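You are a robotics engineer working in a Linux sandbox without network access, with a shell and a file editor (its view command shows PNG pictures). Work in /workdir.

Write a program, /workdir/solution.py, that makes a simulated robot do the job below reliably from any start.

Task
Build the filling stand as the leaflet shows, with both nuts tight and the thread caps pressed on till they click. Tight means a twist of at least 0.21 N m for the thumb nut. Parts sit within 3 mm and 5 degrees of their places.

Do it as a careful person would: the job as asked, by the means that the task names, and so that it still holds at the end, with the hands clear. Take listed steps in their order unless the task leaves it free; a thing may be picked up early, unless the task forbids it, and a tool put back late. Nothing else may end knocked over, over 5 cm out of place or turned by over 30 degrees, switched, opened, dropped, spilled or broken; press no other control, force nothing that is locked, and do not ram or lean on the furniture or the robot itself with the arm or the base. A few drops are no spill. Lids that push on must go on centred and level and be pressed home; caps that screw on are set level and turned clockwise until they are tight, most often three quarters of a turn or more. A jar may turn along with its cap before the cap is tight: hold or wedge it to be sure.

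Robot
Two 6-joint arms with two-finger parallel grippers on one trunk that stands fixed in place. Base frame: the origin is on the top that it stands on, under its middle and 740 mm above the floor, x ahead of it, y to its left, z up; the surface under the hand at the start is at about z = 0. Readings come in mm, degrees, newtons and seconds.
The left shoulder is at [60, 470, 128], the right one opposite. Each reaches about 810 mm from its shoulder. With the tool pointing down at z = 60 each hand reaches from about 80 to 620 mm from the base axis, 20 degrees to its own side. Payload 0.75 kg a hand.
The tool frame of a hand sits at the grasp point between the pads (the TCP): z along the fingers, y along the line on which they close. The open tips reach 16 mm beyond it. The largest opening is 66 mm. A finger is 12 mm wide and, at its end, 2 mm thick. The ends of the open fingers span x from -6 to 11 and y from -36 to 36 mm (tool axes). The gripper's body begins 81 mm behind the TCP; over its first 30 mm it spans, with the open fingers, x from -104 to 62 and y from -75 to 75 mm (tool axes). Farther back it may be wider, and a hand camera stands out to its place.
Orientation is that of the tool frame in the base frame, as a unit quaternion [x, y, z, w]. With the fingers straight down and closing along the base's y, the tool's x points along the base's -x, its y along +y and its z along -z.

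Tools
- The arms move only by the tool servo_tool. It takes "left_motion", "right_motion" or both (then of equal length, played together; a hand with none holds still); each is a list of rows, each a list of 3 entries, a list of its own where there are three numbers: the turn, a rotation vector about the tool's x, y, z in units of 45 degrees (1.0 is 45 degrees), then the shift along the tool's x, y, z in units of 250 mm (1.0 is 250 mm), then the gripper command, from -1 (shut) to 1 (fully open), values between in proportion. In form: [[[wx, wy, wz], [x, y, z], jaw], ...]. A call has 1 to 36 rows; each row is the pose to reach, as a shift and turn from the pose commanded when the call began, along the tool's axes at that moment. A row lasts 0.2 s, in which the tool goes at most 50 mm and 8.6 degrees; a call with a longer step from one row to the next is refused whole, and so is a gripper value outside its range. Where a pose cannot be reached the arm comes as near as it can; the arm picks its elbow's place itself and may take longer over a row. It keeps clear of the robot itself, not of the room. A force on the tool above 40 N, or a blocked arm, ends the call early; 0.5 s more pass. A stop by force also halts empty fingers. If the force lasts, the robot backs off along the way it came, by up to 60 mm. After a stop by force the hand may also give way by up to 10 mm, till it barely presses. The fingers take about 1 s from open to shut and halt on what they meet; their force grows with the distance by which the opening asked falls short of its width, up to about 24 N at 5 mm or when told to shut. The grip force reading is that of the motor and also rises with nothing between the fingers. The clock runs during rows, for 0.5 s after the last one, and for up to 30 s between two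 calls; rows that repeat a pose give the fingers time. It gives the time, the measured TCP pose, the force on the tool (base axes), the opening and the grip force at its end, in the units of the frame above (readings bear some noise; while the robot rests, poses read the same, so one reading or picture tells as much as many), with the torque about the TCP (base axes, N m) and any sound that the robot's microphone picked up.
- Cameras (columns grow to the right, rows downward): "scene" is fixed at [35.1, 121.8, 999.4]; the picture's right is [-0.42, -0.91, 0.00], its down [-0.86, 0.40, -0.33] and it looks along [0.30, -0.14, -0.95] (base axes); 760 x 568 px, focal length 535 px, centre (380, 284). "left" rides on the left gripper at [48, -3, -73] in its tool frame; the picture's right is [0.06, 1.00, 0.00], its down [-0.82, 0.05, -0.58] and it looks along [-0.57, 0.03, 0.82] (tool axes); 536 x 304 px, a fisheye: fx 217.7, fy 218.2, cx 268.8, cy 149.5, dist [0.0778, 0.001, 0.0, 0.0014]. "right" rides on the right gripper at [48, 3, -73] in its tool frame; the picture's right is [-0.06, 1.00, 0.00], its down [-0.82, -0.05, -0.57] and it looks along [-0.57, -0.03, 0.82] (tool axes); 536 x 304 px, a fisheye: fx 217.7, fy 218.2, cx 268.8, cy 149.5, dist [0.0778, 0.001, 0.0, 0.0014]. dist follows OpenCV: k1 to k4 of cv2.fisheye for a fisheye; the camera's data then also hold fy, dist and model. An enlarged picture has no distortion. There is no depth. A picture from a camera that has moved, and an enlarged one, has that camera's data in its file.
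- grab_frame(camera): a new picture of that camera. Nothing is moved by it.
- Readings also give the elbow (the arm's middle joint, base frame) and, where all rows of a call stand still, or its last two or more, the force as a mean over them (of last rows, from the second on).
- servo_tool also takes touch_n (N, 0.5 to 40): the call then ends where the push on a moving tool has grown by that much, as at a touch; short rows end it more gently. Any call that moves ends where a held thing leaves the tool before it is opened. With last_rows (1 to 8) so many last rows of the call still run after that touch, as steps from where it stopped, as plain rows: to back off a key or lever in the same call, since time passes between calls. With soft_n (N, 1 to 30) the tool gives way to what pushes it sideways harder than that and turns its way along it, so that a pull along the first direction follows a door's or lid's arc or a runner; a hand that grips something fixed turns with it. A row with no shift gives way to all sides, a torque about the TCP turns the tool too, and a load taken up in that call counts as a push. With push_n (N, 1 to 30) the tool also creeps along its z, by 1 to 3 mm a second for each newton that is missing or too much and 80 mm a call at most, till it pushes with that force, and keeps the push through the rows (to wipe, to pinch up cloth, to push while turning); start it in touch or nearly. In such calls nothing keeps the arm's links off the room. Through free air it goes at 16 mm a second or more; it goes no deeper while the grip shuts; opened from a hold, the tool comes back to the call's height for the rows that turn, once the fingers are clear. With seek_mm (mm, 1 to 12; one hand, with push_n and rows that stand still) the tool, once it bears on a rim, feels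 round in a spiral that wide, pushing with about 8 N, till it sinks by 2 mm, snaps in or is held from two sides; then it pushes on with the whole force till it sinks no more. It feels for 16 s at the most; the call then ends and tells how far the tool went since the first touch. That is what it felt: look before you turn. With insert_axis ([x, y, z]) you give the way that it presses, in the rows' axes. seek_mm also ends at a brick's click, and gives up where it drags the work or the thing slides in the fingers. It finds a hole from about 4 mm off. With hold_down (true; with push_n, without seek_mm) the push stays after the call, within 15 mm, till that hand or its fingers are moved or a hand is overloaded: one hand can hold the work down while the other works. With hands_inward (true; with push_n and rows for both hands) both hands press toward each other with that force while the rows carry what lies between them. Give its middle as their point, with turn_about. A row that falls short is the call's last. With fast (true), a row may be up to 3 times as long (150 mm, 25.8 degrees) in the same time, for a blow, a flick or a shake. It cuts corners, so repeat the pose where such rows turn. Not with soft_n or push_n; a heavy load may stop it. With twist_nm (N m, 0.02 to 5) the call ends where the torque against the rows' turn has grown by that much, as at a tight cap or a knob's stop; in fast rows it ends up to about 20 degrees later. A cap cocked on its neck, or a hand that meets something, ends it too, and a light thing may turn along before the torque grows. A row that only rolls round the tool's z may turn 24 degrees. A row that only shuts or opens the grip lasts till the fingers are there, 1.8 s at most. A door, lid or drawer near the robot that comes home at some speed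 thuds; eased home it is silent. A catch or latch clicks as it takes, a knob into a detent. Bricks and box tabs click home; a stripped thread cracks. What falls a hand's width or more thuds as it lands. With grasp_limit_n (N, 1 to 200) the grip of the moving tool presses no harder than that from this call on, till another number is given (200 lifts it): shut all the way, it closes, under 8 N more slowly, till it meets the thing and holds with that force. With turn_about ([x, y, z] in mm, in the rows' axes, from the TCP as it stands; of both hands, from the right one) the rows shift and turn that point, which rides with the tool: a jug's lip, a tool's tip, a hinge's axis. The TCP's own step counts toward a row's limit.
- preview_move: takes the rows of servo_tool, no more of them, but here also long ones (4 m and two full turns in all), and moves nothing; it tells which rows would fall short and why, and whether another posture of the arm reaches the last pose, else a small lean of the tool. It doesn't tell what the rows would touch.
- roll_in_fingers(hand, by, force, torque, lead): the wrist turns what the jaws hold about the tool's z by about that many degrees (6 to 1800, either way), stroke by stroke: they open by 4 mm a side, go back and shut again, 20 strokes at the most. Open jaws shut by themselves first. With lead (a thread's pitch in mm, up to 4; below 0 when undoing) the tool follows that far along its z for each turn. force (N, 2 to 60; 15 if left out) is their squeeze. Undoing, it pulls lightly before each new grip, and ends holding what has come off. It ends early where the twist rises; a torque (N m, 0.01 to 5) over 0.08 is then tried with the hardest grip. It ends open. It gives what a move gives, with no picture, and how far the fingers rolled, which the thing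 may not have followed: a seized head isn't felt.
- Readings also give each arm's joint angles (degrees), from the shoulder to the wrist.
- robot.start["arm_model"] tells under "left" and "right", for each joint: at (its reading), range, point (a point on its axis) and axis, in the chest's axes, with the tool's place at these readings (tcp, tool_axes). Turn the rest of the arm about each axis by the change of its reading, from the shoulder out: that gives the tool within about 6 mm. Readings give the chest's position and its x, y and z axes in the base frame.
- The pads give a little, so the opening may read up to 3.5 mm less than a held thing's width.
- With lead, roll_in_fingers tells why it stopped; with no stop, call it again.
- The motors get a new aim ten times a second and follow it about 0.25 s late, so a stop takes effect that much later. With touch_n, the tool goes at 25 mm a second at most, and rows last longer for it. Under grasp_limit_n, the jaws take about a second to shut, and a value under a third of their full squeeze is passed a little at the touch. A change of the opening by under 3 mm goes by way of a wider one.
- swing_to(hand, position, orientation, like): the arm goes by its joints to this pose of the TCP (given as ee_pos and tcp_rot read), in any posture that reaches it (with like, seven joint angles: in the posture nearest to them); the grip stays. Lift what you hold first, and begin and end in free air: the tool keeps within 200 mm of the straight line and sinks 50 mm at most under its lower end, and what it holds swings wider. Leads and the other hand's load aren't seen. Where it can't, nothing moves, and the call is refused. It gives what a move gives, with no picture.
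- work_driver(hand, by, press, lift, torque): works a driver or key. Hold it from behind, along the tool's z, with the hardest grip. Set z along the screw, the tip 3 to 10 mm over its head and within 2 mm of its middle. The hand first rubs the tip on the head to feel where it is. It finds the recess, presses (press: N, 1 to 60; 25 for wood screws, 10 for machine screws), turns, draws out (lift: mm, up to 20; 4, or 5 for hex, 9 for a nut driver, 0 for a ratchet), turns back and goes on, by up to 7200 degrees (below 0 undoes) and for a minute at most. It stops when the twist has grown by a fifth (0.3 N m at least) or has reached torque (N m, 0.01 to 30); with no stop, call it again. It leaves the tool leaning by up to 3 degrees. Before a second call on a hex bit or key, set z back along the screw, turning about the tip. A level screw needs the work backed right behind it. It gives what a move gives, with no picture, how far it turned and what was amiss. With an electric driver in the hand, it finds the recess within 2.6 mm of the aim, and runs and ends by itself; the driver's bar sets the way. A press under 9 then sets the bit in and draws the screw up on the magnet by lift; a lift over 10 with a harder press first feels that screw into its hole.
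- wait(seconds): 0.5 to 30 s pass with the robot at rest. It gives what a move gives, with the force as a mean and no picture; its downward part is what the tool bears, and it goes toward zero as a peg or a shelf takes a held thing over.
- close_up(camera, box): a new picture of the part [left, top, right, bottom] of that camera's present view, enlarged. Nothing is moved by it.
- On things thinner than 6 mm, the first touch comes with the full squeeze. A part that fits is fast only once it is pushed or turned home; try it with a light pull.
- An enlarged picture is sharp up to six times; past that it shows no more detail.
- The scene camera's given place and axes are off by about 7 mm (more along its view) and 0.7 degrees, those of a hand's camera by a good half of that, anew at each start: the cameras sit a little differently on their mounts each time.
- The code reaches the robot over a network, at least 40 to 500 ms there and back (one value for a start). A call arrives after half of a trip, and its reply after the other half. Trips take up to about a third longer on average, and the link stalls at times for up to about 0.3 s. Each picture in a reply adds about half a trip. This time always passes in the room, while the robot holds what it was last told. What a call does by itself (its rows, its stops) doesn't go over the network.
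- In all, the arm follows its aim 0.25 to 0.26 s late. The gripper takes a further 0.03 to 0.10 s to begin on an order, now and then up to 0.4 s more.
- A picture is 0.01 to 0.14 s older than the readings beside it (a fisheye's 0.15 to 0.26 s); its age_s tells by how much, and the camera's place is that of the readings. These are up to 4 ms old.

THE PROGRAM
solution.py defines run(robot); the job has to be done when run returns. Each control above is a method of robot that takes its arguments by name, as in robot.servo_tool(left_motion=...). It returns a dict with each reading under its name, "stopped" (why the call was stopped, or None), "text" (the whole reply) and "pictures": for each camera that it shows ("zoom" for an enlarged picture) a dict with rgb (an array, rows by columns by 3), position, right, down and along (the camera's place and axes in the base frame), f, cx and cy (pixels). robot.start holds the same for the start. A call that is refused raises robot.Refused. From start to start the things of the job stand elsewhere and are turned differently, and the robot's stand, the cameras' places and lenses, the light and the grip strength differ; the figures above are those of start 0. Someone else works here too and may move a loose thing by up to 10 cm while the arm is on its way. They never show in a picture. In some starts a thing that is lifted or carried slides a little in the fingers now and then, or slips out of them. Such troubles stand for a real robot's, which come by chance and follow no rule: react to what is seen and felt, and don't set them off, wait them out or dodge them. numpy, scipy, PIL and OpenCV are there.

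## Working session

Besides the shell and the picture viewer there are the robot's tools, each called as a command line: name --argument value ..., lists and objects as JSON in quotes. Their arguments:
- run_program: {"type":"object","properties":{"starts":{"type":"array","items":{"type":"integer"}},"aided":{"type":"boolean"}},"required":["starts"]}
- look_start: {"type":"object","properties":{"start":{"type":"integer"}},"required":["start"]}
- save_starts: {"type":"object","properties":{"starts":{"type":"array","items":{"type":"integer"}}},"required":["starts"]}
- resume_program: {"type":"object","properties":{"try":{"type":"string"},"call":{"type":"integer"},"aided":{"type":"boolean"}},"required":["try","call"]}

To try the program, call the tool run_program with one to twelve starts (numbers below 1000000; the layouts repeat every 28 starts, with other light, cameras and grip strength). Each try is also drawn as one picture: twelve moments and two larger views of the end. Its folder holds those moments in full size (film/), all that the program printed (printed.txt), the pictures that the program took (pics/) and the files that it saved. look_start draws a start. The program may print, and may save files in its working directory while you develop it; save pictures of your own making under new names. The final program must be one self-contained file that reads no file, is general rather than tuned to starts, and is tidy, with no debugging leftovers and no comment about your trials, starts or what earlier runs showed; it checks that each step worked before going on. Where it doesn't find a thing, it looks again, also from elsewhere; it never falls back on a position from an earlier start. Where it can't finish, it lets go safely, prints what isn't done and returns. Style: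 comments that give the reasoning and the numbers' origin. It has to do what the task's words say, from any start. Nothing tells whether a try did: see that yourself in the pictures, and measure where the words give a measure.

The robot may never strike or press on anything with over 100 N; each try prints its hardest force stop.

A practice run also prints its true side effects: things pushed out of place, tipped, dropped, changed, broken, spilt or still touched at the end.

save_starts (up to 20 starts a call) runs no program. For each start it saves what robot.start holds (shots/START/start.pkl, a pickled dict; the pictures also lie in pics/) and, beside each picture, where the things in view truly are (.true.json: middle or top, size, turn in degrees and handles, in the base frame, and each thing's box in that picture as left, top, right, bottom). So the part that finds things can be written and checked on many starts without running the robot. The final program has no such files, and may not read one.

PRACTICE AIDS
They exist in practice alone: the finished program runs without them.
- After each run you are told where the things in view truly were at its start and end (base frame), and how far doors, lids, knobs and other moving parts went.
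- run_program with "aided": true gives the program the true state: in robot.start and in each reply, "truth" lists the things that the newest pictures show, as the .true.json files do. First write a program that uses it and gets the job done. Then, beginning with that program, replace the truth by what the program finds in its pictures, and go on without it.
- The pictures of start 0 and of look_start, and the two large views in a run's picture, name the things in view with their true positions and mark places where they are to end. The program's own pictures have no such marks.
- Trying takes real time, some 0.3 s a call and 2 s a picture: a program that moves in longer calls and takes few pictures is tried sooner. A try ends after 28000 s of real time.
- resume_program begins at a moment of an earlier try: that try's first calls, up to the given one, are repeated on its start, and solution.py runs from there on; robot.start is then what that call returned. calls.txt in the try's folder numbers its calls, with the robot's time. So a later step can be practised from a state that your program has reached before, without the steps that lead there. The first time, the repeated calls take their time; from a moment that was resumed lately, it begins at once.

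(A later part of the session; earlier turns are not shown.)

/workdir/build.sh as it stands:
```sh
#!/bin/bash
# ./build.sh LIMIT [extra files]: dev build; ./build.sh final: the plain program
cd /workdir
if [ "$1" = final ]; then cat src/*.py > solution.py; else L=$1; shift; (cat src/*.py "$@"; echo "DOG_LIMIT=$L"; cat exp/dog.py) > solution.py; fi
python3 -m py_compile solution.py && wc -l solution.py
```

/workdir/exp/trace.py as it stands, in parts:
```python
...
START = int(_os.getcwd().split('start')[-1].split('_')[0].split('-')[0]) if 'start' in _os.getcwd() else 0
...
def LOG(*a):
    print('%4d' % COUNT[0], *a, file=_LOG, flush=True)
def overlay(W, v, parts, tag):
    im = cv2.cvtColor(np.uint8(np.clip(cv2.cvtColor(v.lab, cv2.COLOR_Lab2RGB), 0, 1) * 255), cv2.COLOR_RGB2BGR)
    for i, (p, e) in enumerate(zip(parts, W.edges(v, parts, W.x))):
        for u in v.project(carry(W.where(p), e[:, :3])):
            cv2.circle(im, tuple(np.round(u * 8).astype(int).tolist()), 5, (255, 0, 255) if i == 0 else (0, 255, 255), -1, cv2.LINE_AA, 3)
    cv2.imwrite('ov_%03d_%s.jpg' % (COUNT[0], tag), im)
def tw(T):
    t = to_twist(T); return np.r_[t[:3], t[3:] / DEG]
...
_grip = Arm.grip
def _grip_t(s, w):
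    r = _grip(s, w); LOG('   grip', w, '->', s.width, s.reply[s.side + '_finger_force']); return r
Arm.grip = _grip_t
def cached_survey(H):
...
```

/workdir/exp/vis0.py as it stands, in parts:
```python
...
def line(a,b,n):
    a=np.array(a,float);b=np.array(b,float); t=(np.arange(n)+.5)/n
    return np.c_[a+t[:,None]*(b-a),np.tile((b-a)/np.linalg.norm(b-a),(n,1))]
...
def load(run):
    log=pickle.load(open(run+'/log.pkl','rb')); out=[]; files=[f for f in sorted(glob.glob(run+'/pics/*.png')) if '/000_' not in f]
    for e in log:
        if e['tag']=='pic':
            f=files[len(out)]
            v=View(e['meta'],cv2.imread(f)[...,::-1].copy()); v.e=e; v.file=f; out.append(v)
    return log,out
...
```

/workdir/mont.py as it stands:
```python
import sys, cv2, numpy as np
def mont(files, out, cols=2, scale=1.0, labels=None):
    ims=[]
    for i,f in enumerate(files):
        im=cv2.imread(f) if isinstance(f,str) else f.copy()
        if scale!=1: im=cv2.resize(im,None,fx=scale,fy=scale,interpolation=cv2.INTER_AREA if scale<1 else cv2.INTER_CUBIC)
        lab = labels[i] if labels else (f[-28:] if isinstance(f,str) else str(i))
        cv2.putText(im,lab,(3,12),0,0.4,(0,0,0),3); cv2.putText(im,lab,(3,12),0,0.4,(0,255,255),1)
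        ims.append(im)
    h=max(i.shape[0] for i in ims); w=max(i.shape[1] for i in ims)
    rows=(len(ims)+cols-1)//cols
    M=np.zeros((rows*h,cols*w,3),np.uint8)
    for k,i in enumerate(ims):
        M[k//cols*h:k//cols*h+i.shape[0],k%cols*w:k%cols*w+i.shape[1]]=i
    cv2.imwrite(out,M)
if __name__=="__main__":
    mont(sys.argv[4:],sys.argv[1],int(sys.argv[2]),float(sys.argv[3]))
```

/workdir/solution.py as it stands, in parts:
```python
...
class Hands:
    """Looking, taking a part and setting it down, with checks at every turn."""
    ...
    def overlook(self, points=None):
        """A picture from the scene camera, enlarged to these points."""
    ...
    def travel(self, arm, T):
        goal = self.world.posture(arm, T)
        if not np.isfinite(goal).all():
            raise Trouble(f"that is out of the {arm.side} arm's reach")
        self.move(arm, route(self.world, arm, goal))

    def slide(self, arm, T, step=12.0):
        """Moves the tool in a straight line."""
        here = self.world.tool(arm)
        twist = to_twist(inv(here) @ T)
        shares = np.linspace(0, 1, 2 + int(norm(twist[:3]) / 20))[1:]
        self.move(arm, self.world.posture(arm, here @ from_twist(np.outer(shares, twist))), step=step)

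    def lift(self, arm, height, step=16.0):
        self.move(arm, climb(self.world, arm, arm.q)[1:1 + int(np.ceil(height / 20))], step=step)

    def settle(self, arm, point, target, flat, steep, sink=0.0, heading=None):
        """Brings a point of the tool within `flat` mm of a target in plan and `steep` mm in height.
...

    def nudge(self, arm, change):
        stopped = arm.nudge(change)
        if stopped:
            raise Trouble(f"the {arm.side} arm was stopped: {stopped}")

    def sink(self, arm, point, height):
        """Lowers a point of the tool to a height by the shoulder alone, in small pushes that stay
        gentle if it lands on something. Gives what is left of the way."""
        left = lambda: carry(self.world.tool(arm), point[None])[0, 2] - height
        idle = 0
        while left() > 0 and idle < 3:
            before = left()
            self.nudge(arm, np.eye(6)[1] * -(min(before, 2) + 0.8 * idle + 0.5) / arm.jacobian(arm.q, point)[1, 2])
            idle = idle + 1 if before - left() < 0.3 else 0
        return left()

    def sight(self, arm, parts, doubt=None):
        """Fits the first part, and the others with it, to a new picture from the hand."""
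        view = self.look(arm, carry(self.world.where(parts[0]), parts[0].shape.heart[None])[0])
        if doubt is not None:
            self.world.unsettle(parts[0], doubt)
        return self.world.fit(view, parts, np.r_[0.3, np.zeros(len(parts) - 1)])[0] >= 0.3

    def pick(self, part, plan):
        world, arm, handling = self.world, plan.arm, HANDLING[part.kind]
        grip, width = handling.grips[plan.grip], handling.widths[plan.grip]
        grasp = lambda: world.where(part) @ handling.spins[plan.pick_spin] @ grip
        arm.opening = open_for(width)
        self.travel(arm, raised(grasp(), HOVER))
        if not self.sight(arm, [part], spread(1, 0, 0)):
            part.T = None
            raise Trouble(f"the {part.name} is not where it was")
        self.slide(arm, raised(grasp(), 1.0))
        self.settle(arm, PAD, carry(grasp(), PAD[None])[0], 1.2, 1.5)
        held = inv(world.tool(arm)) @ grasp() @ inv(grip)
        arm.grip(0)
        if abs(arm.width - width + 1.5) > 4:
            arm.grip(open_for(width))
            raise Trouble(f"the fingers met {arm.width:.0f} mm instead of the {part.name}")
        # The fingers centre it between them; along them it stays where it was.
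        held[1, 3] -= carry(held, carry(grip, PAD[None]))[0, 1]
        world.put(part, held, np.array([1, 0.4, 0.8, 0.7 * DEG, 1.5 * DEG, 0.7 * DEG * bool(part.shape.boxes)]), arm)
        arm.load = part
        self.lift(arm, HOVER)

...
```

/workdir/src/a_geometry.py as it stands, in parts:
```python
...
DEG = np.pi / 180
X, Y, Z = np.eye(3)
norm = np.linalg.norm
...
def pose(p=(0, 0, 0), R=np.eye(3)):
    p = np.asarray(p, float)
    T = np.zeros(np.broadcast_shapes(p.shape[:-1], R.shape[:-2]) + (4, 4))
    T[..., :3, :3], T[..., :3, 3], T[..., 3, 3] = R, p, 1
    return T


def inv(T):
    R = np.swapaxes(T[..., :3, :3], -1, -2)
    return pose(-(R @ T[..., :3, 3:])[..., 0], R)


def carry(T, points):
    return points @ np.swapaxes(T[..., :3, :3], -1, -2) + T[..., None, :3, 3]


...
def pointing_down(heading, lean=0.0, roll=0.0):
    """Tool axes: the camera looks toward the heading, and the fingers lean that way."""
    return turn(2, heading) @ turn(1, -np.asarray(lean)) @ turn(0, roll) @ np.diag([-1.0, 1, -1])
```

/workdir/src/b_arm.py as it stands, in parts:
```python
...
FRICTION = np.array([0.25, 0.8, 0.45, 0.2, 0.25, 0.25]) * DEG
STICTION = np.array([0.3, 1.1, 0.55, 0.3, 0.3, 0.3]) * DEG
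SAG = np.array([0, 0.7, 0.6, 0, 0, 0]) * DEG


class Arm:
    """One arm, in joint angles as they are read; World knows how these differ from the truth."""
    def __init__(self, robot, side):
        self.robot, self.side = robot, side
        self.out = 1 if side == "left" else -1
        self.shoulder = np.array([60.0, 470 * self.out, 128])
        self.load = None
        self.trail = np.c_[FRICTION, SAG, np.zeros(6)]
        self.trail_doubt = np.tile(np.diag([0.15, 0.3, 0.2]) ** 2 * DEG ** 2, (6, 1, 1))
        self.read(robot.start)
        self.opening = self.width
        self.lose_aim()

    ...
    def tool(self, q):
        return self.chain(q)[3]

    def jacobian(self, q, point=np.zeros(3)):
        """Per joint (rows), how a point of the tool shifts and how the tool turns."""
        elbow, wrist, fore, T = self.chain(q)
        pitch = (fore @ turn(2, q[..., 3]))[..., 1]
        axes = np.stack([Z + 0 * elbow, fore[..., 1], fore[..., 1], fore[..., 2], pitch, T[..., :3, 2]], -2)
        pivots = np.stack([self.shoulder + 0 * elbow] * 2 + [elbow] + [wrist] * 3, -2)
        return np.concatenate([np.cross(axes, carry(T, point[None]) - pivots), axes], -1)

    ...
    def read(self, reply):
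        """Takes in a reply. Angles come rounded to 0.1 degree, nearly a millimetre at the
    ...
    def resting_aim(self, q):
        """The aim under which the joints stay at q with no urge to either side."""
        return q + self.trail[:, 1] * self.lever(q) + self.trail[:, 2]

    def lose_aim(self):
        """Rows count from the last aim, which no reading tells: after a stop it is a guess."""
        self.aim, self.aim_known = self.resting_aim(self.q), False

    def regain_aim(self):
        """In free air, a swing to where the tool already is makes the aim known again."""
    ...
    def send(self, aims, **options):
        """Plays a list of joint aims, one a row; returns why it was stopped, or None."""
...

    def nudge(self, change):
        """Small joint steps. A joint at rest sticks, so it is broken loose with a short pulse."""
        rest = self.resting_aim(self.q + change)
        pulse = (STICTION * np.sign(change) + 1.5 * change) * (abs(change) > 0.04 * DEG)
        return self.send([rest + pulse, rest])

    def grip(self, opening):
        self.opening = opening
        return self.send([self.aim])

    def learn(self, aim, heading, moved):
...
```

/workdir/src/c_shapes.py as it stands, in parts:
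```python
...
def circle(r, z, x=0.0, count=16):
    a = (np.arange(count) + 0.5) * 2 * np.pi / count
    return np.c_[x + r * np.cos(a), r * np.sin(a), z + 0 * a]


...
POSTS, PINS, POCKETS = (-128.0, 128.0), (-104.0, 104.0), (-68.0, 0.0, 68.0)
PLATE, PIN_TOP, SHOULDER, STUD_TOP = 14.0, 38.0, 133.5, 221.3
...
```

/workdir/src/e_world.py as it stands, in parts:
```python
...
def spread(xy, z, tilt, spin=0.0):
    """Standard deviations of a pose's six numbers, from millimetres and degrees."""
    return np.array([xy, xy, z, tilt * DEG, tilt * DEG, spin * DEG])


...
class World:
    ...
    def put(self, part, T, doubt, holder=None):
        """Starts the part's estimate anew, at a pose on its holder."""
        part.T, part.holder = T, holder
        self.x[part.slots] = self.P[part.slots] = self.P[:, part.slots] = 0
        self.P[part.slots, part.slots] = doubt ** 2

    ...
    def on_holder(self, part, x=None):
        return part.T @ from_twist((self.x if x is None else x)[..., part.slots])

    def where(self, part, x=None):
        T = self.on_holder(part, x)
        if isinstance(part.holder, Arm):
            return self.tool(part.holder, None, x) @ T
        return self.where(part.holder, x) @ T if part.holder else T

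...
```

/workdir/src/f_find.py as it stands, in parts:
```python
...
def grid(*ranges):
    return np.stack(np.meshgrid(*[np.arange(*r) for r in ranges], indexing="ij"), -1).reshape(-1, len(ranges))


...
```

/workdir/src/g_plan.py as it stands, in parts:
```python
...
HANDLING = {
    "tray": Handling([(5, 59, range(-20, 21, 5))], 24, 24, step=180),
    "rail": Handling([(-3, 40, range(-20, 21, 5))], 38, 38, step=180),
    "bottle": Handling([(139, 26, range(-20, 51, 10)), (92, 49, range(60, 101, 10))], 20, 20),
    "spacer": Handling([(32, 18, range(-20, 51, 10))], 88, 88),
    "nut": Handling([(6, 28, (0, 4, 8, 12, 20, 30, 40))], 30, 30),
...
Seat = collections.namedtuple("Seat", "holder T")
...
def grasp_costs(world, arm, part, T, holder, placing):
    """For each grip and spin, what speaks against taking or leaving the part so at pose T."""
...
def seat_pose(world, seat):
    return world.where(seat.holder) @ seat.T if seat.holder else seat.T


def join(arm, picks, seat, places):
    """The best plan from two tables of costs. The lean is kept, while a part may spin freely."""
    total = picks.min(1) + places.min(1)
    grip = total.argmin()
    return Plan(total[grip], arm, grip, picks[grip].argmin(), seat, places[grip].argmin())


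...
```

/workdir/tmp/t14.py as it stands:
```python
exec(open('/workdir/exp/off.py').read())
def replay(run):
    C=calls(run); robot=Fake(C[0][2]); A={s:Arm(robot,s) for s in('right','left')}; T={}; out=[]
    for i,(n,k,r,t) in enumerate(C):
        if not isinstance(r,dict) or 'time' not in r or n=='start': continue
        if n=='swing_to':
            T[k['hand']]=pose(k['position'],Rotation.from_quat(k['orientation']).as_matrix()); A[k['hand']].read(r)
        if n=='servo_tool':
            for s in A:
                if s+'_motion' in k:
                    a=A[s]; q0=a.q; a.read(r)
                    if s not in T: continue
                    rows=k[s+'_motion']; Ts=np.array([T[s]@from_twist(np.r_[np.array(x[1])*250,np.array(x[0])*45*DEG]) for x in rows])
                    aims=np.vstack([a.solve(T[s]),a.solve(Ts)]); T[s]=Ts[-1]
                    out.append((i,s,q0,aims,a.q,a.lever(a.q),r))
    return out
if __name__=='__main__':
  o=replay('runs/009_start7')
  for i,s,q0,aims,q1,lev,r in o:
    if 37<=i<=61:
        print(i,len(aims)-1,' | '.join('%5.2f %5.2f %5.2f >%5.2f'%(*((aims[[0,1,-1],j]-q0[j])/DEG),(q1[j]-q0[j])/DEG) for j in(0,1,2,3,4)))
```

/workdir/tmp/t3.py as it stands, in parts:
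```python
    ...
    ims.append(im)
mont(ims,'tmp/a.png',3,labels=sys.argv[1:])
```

```bash
cd /workdir; ls runs; cat exp/e2.py exp/e3.py
```

```text
002_start0
003_start0
003_start2
003_start3
005_start0
005_start1
005_start3
005_start9
006_start10
006_start18
006_start2
007_start10
007_start16
007_start2
007_start7
008_start0
008_start1
008_start11
008_start12
008_start15
008_start18
008_start2
008_start3
008_start4
008_start6
008_start7
008_start8
009_start0
009_start1
009_start2
009_start7
def run(robot):
    log=[]
    R=Arm(robot,'right',log); L=Arm(robot,'left',log)
    sc=robot.start['pictures']['scene']
    def box(c,half):
        d=np.array(c)-sc['position']; z=d@sc['along']
        u=sc['cx']+sc['f']*(d@sc['right'])/z; v=sc['cy']+sc['f']*(d@sc['down'])/z; s=max(47,half*sc['f']/z)
        return [max(0,int(u-s*1.33)),max(0,int(v-s)),min(760,int(u+s*1.33)),min(568,int(v+s))]
    try:
        if sc['position'][1]>600:
            R.swing(frame(down(-10),[250,-520,330]))
            seen=set()
            for t in robot.start['truth']:
                if t['name'] in('filling funnel','uncapped bottle','strainer','funnel lid','spacer') and (t['name'] not in seen or t['name']=='filling funnel'):
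                    seen.add(t['name']); R.pic(box(t['centre'],70),cam='scene',tag=t['name'])
            for c in [(318,13,190),(318,-10,30),(200,-100,0),(200,-300,0)]: R.pic(box(c,60),cam='scene')
            for j in [1,.5,0,-.5,-1]:
                R.rows([R.cmd]*6,jaw=j); R.pic(); print(j,R.w,R.r['right_finger_force'])
            R.pic([0,0,536,304]); R.pic([118,0,418,300]); R.pic([218,50,318,150])
            return
        for T in [frame(down(30),[300,-220,280]),frame(down(50,20),[310,-50,270])]:
            R.line(T)
            for i in range(4): R.wait(.5)
            q=R.k.ik(R.cmd,R.q)[0]; sg=np.array([1,-1,1,1,1,1])
            for s in [1]*6+[-1]*10+[1]*8:
                q=q+sg*s*D(.25); R.rows([R.k.fk(q)]); log[-1]['tag']='stair'
            for i in range(3): R.wait(1)
            for rep in range(2):
                A=D(np.array([.5,.9,.9,.5,.6,.7]))*sg
                R.rows([R.k.fk(q+A*(-1)**(i+rep)*(1-i/6)) for i in range(6) for _ in range(2)]+[R.k.fk(q)]); log[-1]['tag']='dither'; R.wait(1)
    finally:
        pickle.dump(log,open('log.pkl','wb'))
def run(robot):
    log=[]; res=[]
    R=Arm(robot,'right',log)
    mode={2:0,10:1,7:2,16:3}[[s for s,x in {2:-41.9,10:-148.8,7:-17.6,16:108.2}.items() if abs(robot.start['pictures']['scene']['position'][0]-x)<.2][0]]
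    rng=np.random.default_rng(0); k=R.k
    try:
      for T0 in [frame(down(30),[300,-250,270]),frame(down(50,22),[310,-30,275])]:
        R.swing(T0); off=np.zeros(6)
        for n in range(5):
            T=T0.copy(); T[:3,3]+=rng.uniform(-4,4,3); qd=k.ik(T,R.q)[0]; J=k.fk(qd,True)[1]
            up=np.linalg.solve(J,[0,0,1,0,0,0]); sg=np.sign(up); sg[[0,3,5]]=1
            errs=[]
            for it in range(5):
                if mode==0:
                    B=D(np.array([1.5,3,2.2,1.5,1.5,1.5]))*sg
                    Q=[qd+off+B*f for f in(1,1,.67,.33,0)]
                elif mode==1:
                    A=D(np.array([.6,1.5,1.,.6,.6,.6]))*sg
                    Q=[qd+off+A*(-1)**i*(1-i/12) for i in range(12)]+[qd+off]
                elif mode==2:
                    B=D(np.array([1.,2.6,1.6,1.,1.,1.]))*sg
                    Q=[qd+off+B*f for f in(1,1,0)]
                else:
                    e=qd-k.ik(R.T,R.q)[0]
                    if it==0: Q=[qd+off]*2
                    else:
                        A=(D(np.array([.3,1.1,.55,.3,.3,.3]))*np.sign(e)+1.5*e)*(np.abs(e)>D(.06))
                        Q=[qd+off+A,qd+off]
                R.rows([k.fk(q) for q in Q])
                e=qd-k.ik(R.T,R.q)[0]; p1=R.T[:3,3]-T[:3,3]
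                if mode<3: off+=e*(1 if it==0 else .7)
                errs.append(np.r_[p1,np.degrees(e)])
            R.wait(.5); errs.append(np.r_[R.T[:3,3]-T[:3,3],np.degrees(qd-k.ik(R.T,R.q)[0])])
            res.append(errs)
    finally:
        pickle.dump((mode,res,log),open('log.pkl','wb'))
```

```bash
cd /workdir; export OMP_NUM_THREADS=1 OPENBLAS_NUM_THREADS=1; python3 -c "import matplotlib; print(matplotlib.__version__)"; cat > tmp/t15.py <<'E'
__name__='x'
exec(open('/workdir/tmp/t14.py').read())
im=np.full((900,1200,3),255,np.uint8)
cols=[(255,0,0),(0,160,0),(0,0,255),(0,0,0)]
for c,st in zip(cols,(0,1,2,7)):
  o=replay(f'runs/009_start{st}')
  for i,s,q0,aims,q1,lev,r in o:
    if len(aims)==3:
        for n,j in enumerate((1,3,4)):
            if abs(aims[1,j]-aims[2,j])>.1*DEG:
                x=(aims[1,j]-q0[j])/DEG; y=(q1[j]-q0[j])/DEG; sc=130 if j==1 else 400
                cv2.circle(im,(int(600+sc*x),int(150+300*n-y*(100 if j==1 else 200))),3,c,-1)
for n in range(3):
    cv2.line(im,(0,150+300*n),(1200,150+300*n),(128,128,128)); 
    for x in np.arange(-5,5.1,1 if n==0 else .25): cv2.line(im,(int(600+(130 if n==0 else 400)*x),140+300*n),(int(600+(130 if n==0 else 400)*x),160+300*n),(128,128,128))
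cv2.line(im,(600,0),(600,900),(128,128,128))
cv2.imwrite('tmp/a.png',im)
E
rm -f tmp/a.png; python3 tmp/t15.py
```

```text
Traceback (most recent call last):
  File "<string>", line 1, in <module>
    import matplotlib; print(matplotlib.__version__)
    ^^^^^^^^^^^^^^^^^
ModuleNotFoundError: No module named 'matplotlib'
```

View /workdir/tmp/a.png

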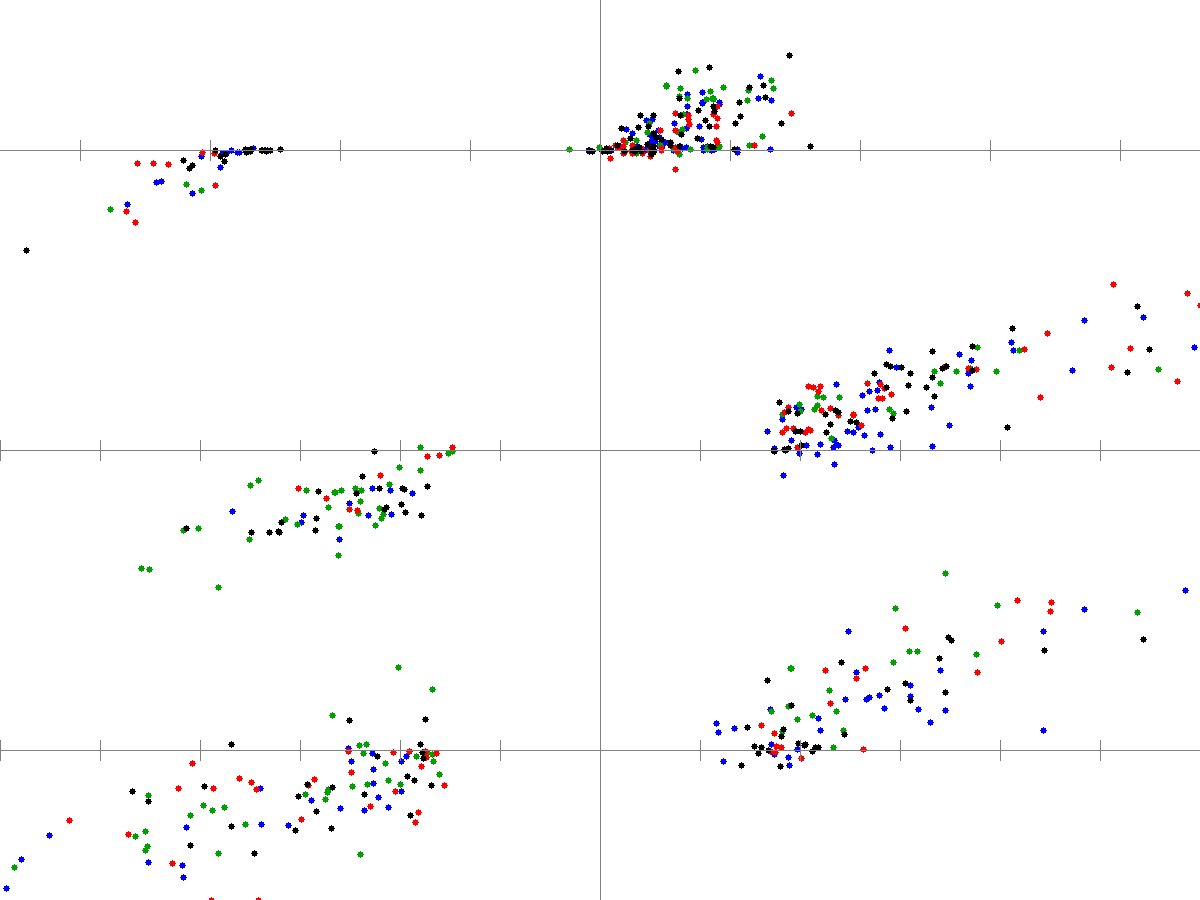

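```bash
cd /workdir; export OMP_NUM_THREADS=1 OPENBLAS_NUM_THREADS=1; cat tmp/t13.py; for s in 0 1 2 3 4 6 7 8 11 12 15 18; do python3 - $s <<'E'
import sys,pickle,numpy as np
x,P,parts=pickle.load(open('/workdir/tmp/w%s.pkl'%sys.argv[1],'rb'))
print(sys.argv[1],' '.join('%s%s(%.0f,%.0f)'%(k[:3],'~'*int(T[2,2]<.8 and k!='leaflet'),T[0,3],T[1,3]) for k,T,h in parts if k in('base','funnel','lid','nut','cap','strainer')))
E
done
```

```text
exec(open('/workdir/exp/off.py').read())
for s in sys.argv[1:]:
  C,W,V=survey('runs/008_start'+s,20); restore(W,f'tmp/w{s}.pkl'); t0=time.process_time(); W.clutter=map_clutter(W,V); print(s,'clutter %.1f'%(time.process_time()-t0))
  for a in W.arms: a.q=W.posture(a,pose([230,530*a.out,330],pointing_down(10*DEG*a.out)))
  of=lambda k:[p for p in W.parts if p.kind==k]; base,tray,rail=W.parts[:3]
  byhue=lambda k:[sorted(of(k),key=lambda p:p.hue)[i] for i in(1,2,0)]
  steps=[(tray,Seat(base,pose(PLATE*Z)))]+[(b,Seat(tray,pose([x,0,2]))) for b,x in zip(of('bottle'),POCKETS)]
  steps+=[(b,Seat(base,pose([x,0,SHOULDER]))) for b,x in zip(of('spacer'),POSTS)]+[(rail,Seat(base,pose((SHOULDER+50)*Z)))]
  steps+=[(b,Seat(base,pose([x,0,z]))) for k,z in(('nut',191.5),('cap',211.5)) for b,x in zip(of(k),POSTS)]
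  steps+=[(b,Seat(rail,pose([x,0,-23]))) for b,x in zip(byhue('funnel'),POCKETS)]+[(b,Seat(f,pose([0,0,z]))) for L,z in((of('strainer'),56.5),(byhue('lid'),72)) for b,f in zip(L,byhue('funnel'))]
  o=[]; t0=time.process_time()
  for part,seat in steps:
    PL=[join(a,grasp_costs(W,a,part,W.where(part),None,False),seat,grasp_costs(W,a,part,seat_pose(W,seat),seat.holder,True)) for a in W.arms]; plan=min(PL,key=lambda p:p.cost); h=HANDLING[part.kind]
    o.append('%s %s %.1f/%.0f'%(part.kind[:3],plan.arm.side[0],plan.cost,h.leans[plan.grip]/DEG))
    if np.isfinite(plan.cost):
      a=plan.arm; q0=a.q; g=h.grips[plan.grip]
      try:
        a.q=route(W,a,W.posture(a,raised(W.where(part)@h.spins[plan.pick_spin]@g,HOVER)))[-1]
        W.put(part,inv(g),STANDING,a); a.load=part
        r=route(W,a,W.posture(a,raised(seat_pose(W,seat)@h.spins[plan.place_spin]@g,h.clear+14))); o[-1]+=' z%.0f'%a.tool(r)[:,2,3].max()
      except Trouble as e: o[-1]+=' NOWAY'
      a.q=q0; a.load=None
    W.put(part,seat.T,STANDING,seat.holder)
  print('  ',', '.join(o),'cpu %.0f'%(time.process_time()-t0))
0 bas(300,-112) fun(353,103) fun(265,107) fun(576,162) lid(367,229) lid(483,229) lid(276,213) str(144,-107) str(225,-374) str(385,-410) cap(205,-153) cap(135,77) nut(83,-207) nut(416,-321)
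1 bas(314,-165) fun(403,125) fun(548,119) fun(175,65) lid(193,-34) lid(189,170) lid(53,115) str(109,-314) str(451,-429) str(589,-515) cap(227,-237) cap(168,-218) nut(332,181) nut(333,-367)
2 bas(340,-95) fun(212,17) fun(220,-71) fun(488,155) lid(376,207) lid(104,103) lid(575,150) str(329,-419) str(267,-329) str(416,-459) cap(264,187) cap(193,-129) nut(100,31) nut(416,-282)
3 bas(316,-102) fun(135,-59) fun(440,106) fun(111,-141) lid(317,238) lid(600,134) lid(143,206) str(461,-334) str(579,-442) str(396,-467) cap(223,-227) cap(171,-366) nut(264,-314) nut(215,-129)
4 bas(320,-110) fun(284,146) fun(128,-95) fun(420,147) lid(85,6) lid(520,179) lid(127,211) str(275,-318) str(373,-449) str(535,-397) cap(293,-378) cap(220,-82) nut(231,-127) nut(432,225)
6 bas(320,-170) fun(265,142) fun(269,51) fun~(479,53) lid(396,182) lid(121,50) lid(607,138) str(160,-267) str(464,-369) str(560,-529) cap(385,-361) cap(132,-74) nut(215,-145) nut(147,-147)
7 bas(312,-132) fun(89,13) fun(76,-94) fun(37,155) lid(431,183) lid(499,289) lid(207,223) str(127,-247) str(249,-451) str(463,-398) cap(207,-279) cap(120,77) nut(200,-213) nut(180,-114)
8 bas(326,-100) fun(93,107) fun(243,154) fun~(471,100) lid(123,-77) lid(505,277) lid(101,242) str(304,-339) str(589,-365) str(315,-509) cap(155,-277) cap(199,-82) nut(240,-239) nut(228,-142)
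11 bas(303,-108) fun(153,47) fun(349,95) fun(557,242) lid(469,182) lid(321,190) lid(201,237) str(296,-323) str(300,-414) str(533,-455) cap(200,-265) cap(189,-179) nut(153,-285) nut(220,158)
12 bas(309,-125) fun(136,-23) fun(431,91) fun(485,282) lid(376,206) lid(511,139) lid(167,91) str(213,-251) str(427,-358) str(236,-461) cap(187,-402) cap(179,231) nut(188,-119) nut(93,133)
15 bas(279,-92) fun(113,19) fun(241,238) fun~(479,83) lid(415,295) lid(361,211) lid(151,-70) str(359,-361) str(375,-461) str(492,-445) cap(205,-258) cap(405,-258) nut(217,-307) nut(289,-327)
18 bas(320,-122) fun(199,-167) fun(172,199) fun(529,247) lid(133,6) lid(384,226) lid(280,206) str(329,-425) str(93,-317) str(524,-402) cap(517,70) cap(237,-373) nut(175,-69) nut(87,-219)
```

```bash
cd /workdir; export OMP_NUM_THREADS=1 OPENBLAS_NUM_THREADS=1; (python3 tmp/t13.py 0 1 2 3 4 6 > tmp/p1.txt &  python3 tmp/t13.py 7 8 11 12 15 18 > tmp/p2.txt; wait); cat tmp/p1.txt tmp/p2.txt | sed 's/ z[0-9]*//g; s/^.*rai [^,]*, //; s/clutter.*//' | paste - - | cut -c1-260; rm -f tmp/a.png; python3 mont.py tmp/a.png 2 0.8 shots/7/pics/000_scene.png shots/3/pics/000_scene.png
```

```text
0 	nut r 1.7/12, nut r 1.4/4, cap l 3.2/20, cap r 2.4/8, fun l 2.5/30, fun l 4.0/40, fun r 2.4/30, str r 0.5/10, str r 0.1/0, str r 0.1/0, lid l 2.5/30, lid l 5.4/40, lid r inf/-20 cpu 6
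1 	nut l 3.1/30, nut r 1.6/4 NOWAY, cap r 2.8/8, cap r 2.5/8, fun r 0.0/0, fun r inf/-20, fun r 6.6/40, str r 0.1/0, str r 0.1/0, str r 0.7/-10, lid r 0.6/10, lid r 1.4/20, lid r 0.4/0 cpu 6
2 	nut l 1.4/12, nut r 1.3/8, cap l 2.8/12, cap r 2.6/8, fun l 2.2/30, fun r 0.1/0, fun r 0.0/0, str r 0.5/10, str r 0.1/0, str r 0.4/-10, lid r 1.2/20, lid l 4.7/40, lid r inf/-20 cpu 6
3 	nut r 2.1/20, nut r 1.4/8, cap r 3.4/20, cap r 3.2/0, fun r 0.2/10, fun l 4.1/40, fun r 0.0/0, str r 0.3/10, str r 0.5/0, str r 0.6/-10, lid l 2.4/30, lid r 2.4/30, lid r 8.9/50 cpu 7
4 	nut l 1.9/20, nut r inf/0, cap r 3.6/20, cap r 2.7/8, fun l 2.3/30, fun l 4.1/40, fun r 0.0/0, str r 0.5/10, str r 0.2/0, str r 0.2/0, lid l 2.5/30, lid r 0.8/-10, lid r 2.7/30 cpu 6
6 	nut r 1.3/4, nut r 1.3/4, cap r 2.7/8, cap r 2.5/8, fun r 1.2/20, fun r inf/-20, fun r 0.1/0, str r 0.1/0, str r 0.1/0, str r 0.7/-10, lid l 6.5/50, lid r 0.4/0, lid r inf/-20 cpu 5
7 	nut r 1.5/12, nut r 1.3/8, cap r 3.3/12 NOWAY, cap r 2.6/4, fun r 1.9/-20, fun r 0.0/0, fun r 0.0/0, str r 0.4/10, str r 0.5/-10, str r 0.2/0, lid l 4.4/40, lid r 4.1/40, lid r inf/-20 cpu 5
8 	nut r 2.7/20 NOWAY, nut r 1.5/4, cap r 3.2/20, cap r 2.5/8, fun l 2.3/30, fun l 25.7/90, fun r 0.2/10, str r 0.5/10, str r 0.4/0, str r 5.7/30, lid l 2.5/30, lid r 4.1/40, lid r 0.4/0 cpu 6
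11 	nut r 2.0/20, nut r 2.6/20, cap r 3.4/20, cap r 2.8/8, fun l 1.2/20, fun l 4.0/40, fun r 0.0/0, str r 0.3/10 NOWAY, str r 0.0/0, str r 0.3/0, lid l 2.5/30, lid l 4.4/40, lid r 8.5/50 cpu 6
12 	nut l 1.4/12, nut r 1.4/12, cap r 3.4/20, cap r 6.1/40, fun r 0.2/10, fun l 4.3/40, fun r inf/-20, str r 0.4/10, str r 0.0/0, str r 0.3/-10, lid l 2.5/30, lid r 0.5/10, lid r inf/-20 cpu 6
15 	nut r 2.1/20, nut r 1.4/4, cap r 3.4/20, cap r 2.7/8, fun r 0.3/10, fun l 21.9/90, fun r 6.4/50, str r 0.3/10, str r 0.5/-10, str r 0.3/0, lid l 2.7/30, lid r 0.4/0, lid l 7.3/50 cpu 6
18 	nut l 1.4/12, nut r 1.4/4, cap l 3.2/20, cap r 2.8/8, fun r 0.2/10, fun r 3.9/40, fun r inf/-20, str r 0.4/10, str r 0.5/-10, str r 0.2/0, lid l 2.8/30, lid r 0.4/0, lid r 5.3/40 cpu 5
```

View /workdir/tmp/a.png

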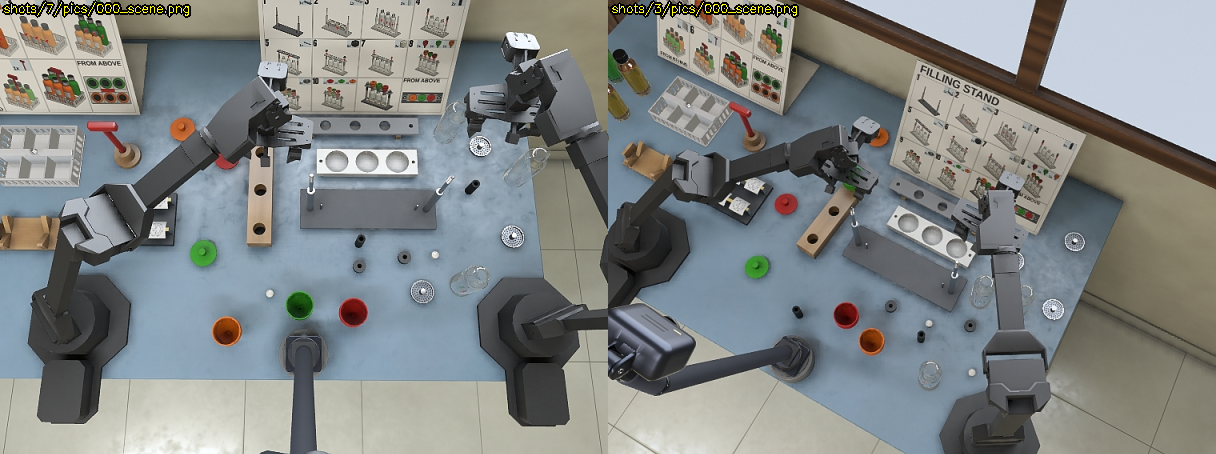

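```bash
cd /workdir; python3 - <<'E'
import re
s=open('src/b_arm.py').read()
s=s.replace('''STICTION = np.array([0.3, 1.1, 0.55, 0.3, 0.3, 0.3]) * DEG
SAG = np.array([0, 0.7, 0.6, 0, 0, 0]) * DEG
''','''SAG = np.array([0, 0.7, 0.6, 0, 0, 0]) * DEG
# A joint at rest sticks. A pulse of one row moves it by 2/3 of what it has beyond this size.
BREAKAWAY, PULSE_GAIN = np.array([0.4, 1.45, 0.75, 0.33, 0.4, 0.35]) * DEG, 0.67
''')
s=s.replace('''    def nudge(self, change):
        """Small joint steps. A joint at rest sticks, so it is broken loose with a short pulse."""
        rest = self.resting_aim(self.q + change)
        pulse = (STICTION * np.sign(change) + 1.5 * change) * (abs(change) > 0.04 * DEG)
        return self.send([rest + pulse, rest])
''','''    def nudge(self, change, adapt=True):
        """Small joint steps, by a pulse. What it takes to break loose differs with the joint,
        the way and the load, so in free air that is corrected by how far the joint went."""
        before, way = self.q, np.sign(change) * (abs(change) > 0.03 * DEG)
        index = np.arange(6), np.int_(way > 0)
        pulse = way * self.breakaway[index] + change / PULSE_GAIN
        stopped = self.send([self.resting_aim(before) + pulse, self.resting_aim(before + change)])
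        short = way * (before + change - self.q)
        short += 0.12 * BREAKAWAY * abs(way) * (way * (self.q - before) < 0.04 * DEG)
        self.breakaway[index] = np.clip(self.breakaway[index] + adapt * 0.6 * short, 0.5 * BREAKAWAY, 1.8 * BREAKAWAY)
        return stopped
''')
s=s.replace('''        self.read(robot.start)
''','''        self.breakaway = np.c_[BREAKAWAY, BREAKAWAY]
        self.read(robot.start)
''')
s=s.replace('''    def grip(self, opening):
        self.opening = opening
        return self.send([self.aim])
''','''    def grip(self, opening, **options):
        self.opening = opening
        return self.send([self.aim], **options)
''')
open('src/b_arm.py','w').write(s)
s=open('src/h_hands.py').read()
s=s.replace('''    def nudge(self, arm, change):
        stopped = arm.nudge(change)''','''    def nudge(self, arm, change, adapt=True):
        stopped = arm.nudge(change, adapt)''')
s=s.replace('''arm.jacobian(arm.q, point)[1, 2])
''','''arm.jacobian(arm.q, point)[1, 2], False)
''')
s=s.replace("arm.grip(0)","arm.grip(0, grasp_limit_n=14 if part.kind in ('bottle', 'funnel') else 200)")
open('src/h_hands.py','w').write(s)
s=open('exp/trace.py').read()
s=s.replace("def _grip_t(s, w):\n    r = _grip(s, w)","def _grip_t(s, w, **k):\n    r = _grip(s, w, **k)")
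open('exp/trace.py','w').write(s)
E
cat > exp/e6.py <<'E'


def run(robot):
    H=Hands(robot); W=H.world; cached_survey(H); of=lambda k:[p for p in W.parts if p.kind==k]
    base=W.parts[0]
    def get(kind,seat,maxlean=90):
        h=HANDLING[kind]; pen=np.where(abs(h.leans)>maxlean*DEG,np.inf,0)[:,None]
        c=[(join(a,grasp_costs(W,a,p,W.where(p),None,False)+pen,seat,grasp_costs(W,a,p,seat_pose(W,seat),seat.holder,True)),p) for a in H.arms for p in of(kind) if p.holder is None]
        plan,part=min(c,key=lambda c:c[0].cost)
        LOG(kind,plan.arm.side,plan.cost,h.leans[plan.grip]/DEG)
        for o in H.arms:
            if o is not plan.arm: H.travel(o,pose([230,530*o.out,330],pointing_down(10*DEG*o.out)))
        H.pick(part,plan); return part,plan
    def shot(part,tag):
        c=W.where(part)[:3,3]; v=H.overlook(c+grid((-70,71,140),(-70,71,140),(0,1,1))); overlay(W,v,[part],tag)
    def approach(part,plan,off=(0,0,0)):
        arm,seat,h=plan.arm,plan.seat,HANDLING[part.kind]
        seated=lambda: seat_pose(W,seat)@h.spins[plan.place_spin]
        over=lambda z: seated()@pose(z*Z)@inv(W.on_holder(part))
        H.travel(arm,over(h.clear+14)); H.sight(arm,[part,seat.holder])
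        nose=W.on_holder(part)[:3,3]; rim=carry(seated(),h.entry*Z[None])[0]+off
        H.slide(arm,over(h.entry+4)); H.settle(arm,nose,rim,.3,1.5,sink=3.5)
        rel=lambda:(inv(seat_pose(W,seat))@W.where(part))[:3,3]
        return arm,nose,rim,over,rel
    def raw(arm,tag,rel,n=5,**k):
        arm.send([arm.aim]*n,**k); LOG(tag,k,'rel',rel(),'F',arm.force,'w',arm.width,'t',arm.reply['time'])
    def out(arm):
        arm.opening=40; arm.send([arm.aim]*3); arm.load=None
        arm.lose_aim(); H.lift(arm,40); arm.regain_aim()
    try:
      if START in(1,2,18):
        part,plan=get('nut',Seat(base,pose([POSTS[1],0,191.5])),1); arm,nose,rim,over,rel=approach(part,plan)
        H.sink(arm,nose,rim[2]-6); LOG('rel',rel()); shot(part,'a')
        if rel()[2]<26:
            H.slide(arm,over(15),step=5.); LOG('rel',rel(),arm.force)
        raw(arm,'push',rel,10,push_n=4); H.sight(arm,[part,base],spread(1,2,1)); LOG('rel',rel()); shot(part,'b')
        for i in range(3):
            r=robot.roll_in_fingers(hand=arm.side,by={1:360,2:360,18:-360}[START],force=15,torque=.3,lead={1:1.25,2:3,18:1.25}[START]); arm.read(r)
            LOG('rolled',rel(),arm.q/DEG,arm.width,r['time']); H.sight(arm,[part,base],spread(2,4,1)); LOG('rel',rel()); shot(part,'c')
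      if START in(7,8):
        part,plan=get('cap',Seat(base,pose([POSTS[1],0,211.5]))); arm,nose,rim,over,rel=approach(part,plan)
        H.sink(arm,nose,rim[2]-6); LOG('rel',rel()); shot(part,'a')
        for f in(5,10,18,28): raw(arm,'push',rel,8,push_n=f)
        H.sight(arm,[part,base],spread(1,2,1)); LOG('rel',rel()); W.put(part,inv(W.where(base))@W.where(part),spread(1,2,2),base)
        out(arm); H.sight(arm,[part,base]); LOG('rel',rel()); shot(part,'b')
      if START in(0,6):
        fun=min(of('funnel'),key=lambda p:norm(W.where(p)[:2,3]-[270,50]))
        for kind,z in(('strainer',56.5),('lid',72)):
            part,plan=get(kind,Seat(fun,pose(z*Z))); arm,nose,rim,over,rel=approach(part,plan)
            H.sink(arm,nose,rim[2]-3); LOG('rel',rel())
            if kind=='strainer': H.slide(arm,over(3),step=6.); LOG('rel',rel())
            H.sink(arm,nose,rim[2]-HANDLING[kind].entry-4); LOG('rel',rel())
            for f in(5,12): raw(arm,'push',rel,8,push_n=f)
            W.put(part,inv(W.where(fun))@W.where(part),spread(1,2,2),fun)
            arm.opening=24; arm.send([arm.aim]*3); arm.load=None; arm.lose_aim(); H.lift(arm,40); arm.regain_aim()
            H.sight(arm,[part,fun]); LOG('rel',rel()); shot(part,'b')
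      if START in(3,4):
        for x,off in zip(POSTS[::-1],([2.5,0,0],[0,2.5,0])):
            part,plan=get('spacer',Seat(base,pose([x,0,SHOULDER]))); arm,nose,rim,over,rel=approach(part,plan,off)
            LOG('rel',rel()); b0=W.where(base)
            raw(arm,'seek',rel,2,push_n=6,seek_mm=4,insert_axis=(W.tool(arm)[:3,:3].T@-Z).tolist())
            H.sight(arm,[part,base],spread(1,2,1)); LOG('rel',rel(),tw(inv(b0)@W.where(base)))
            W.put(part,plan.seat.T,spread(1,2,2),base); out(arm); shot(part,'b')
    except Trouble as e:
        LOG('TROUBLE',e); print(e)
E
./build.sh 900 exp/trace.py exp/e6.py
```

```text
1410 solution.py
```

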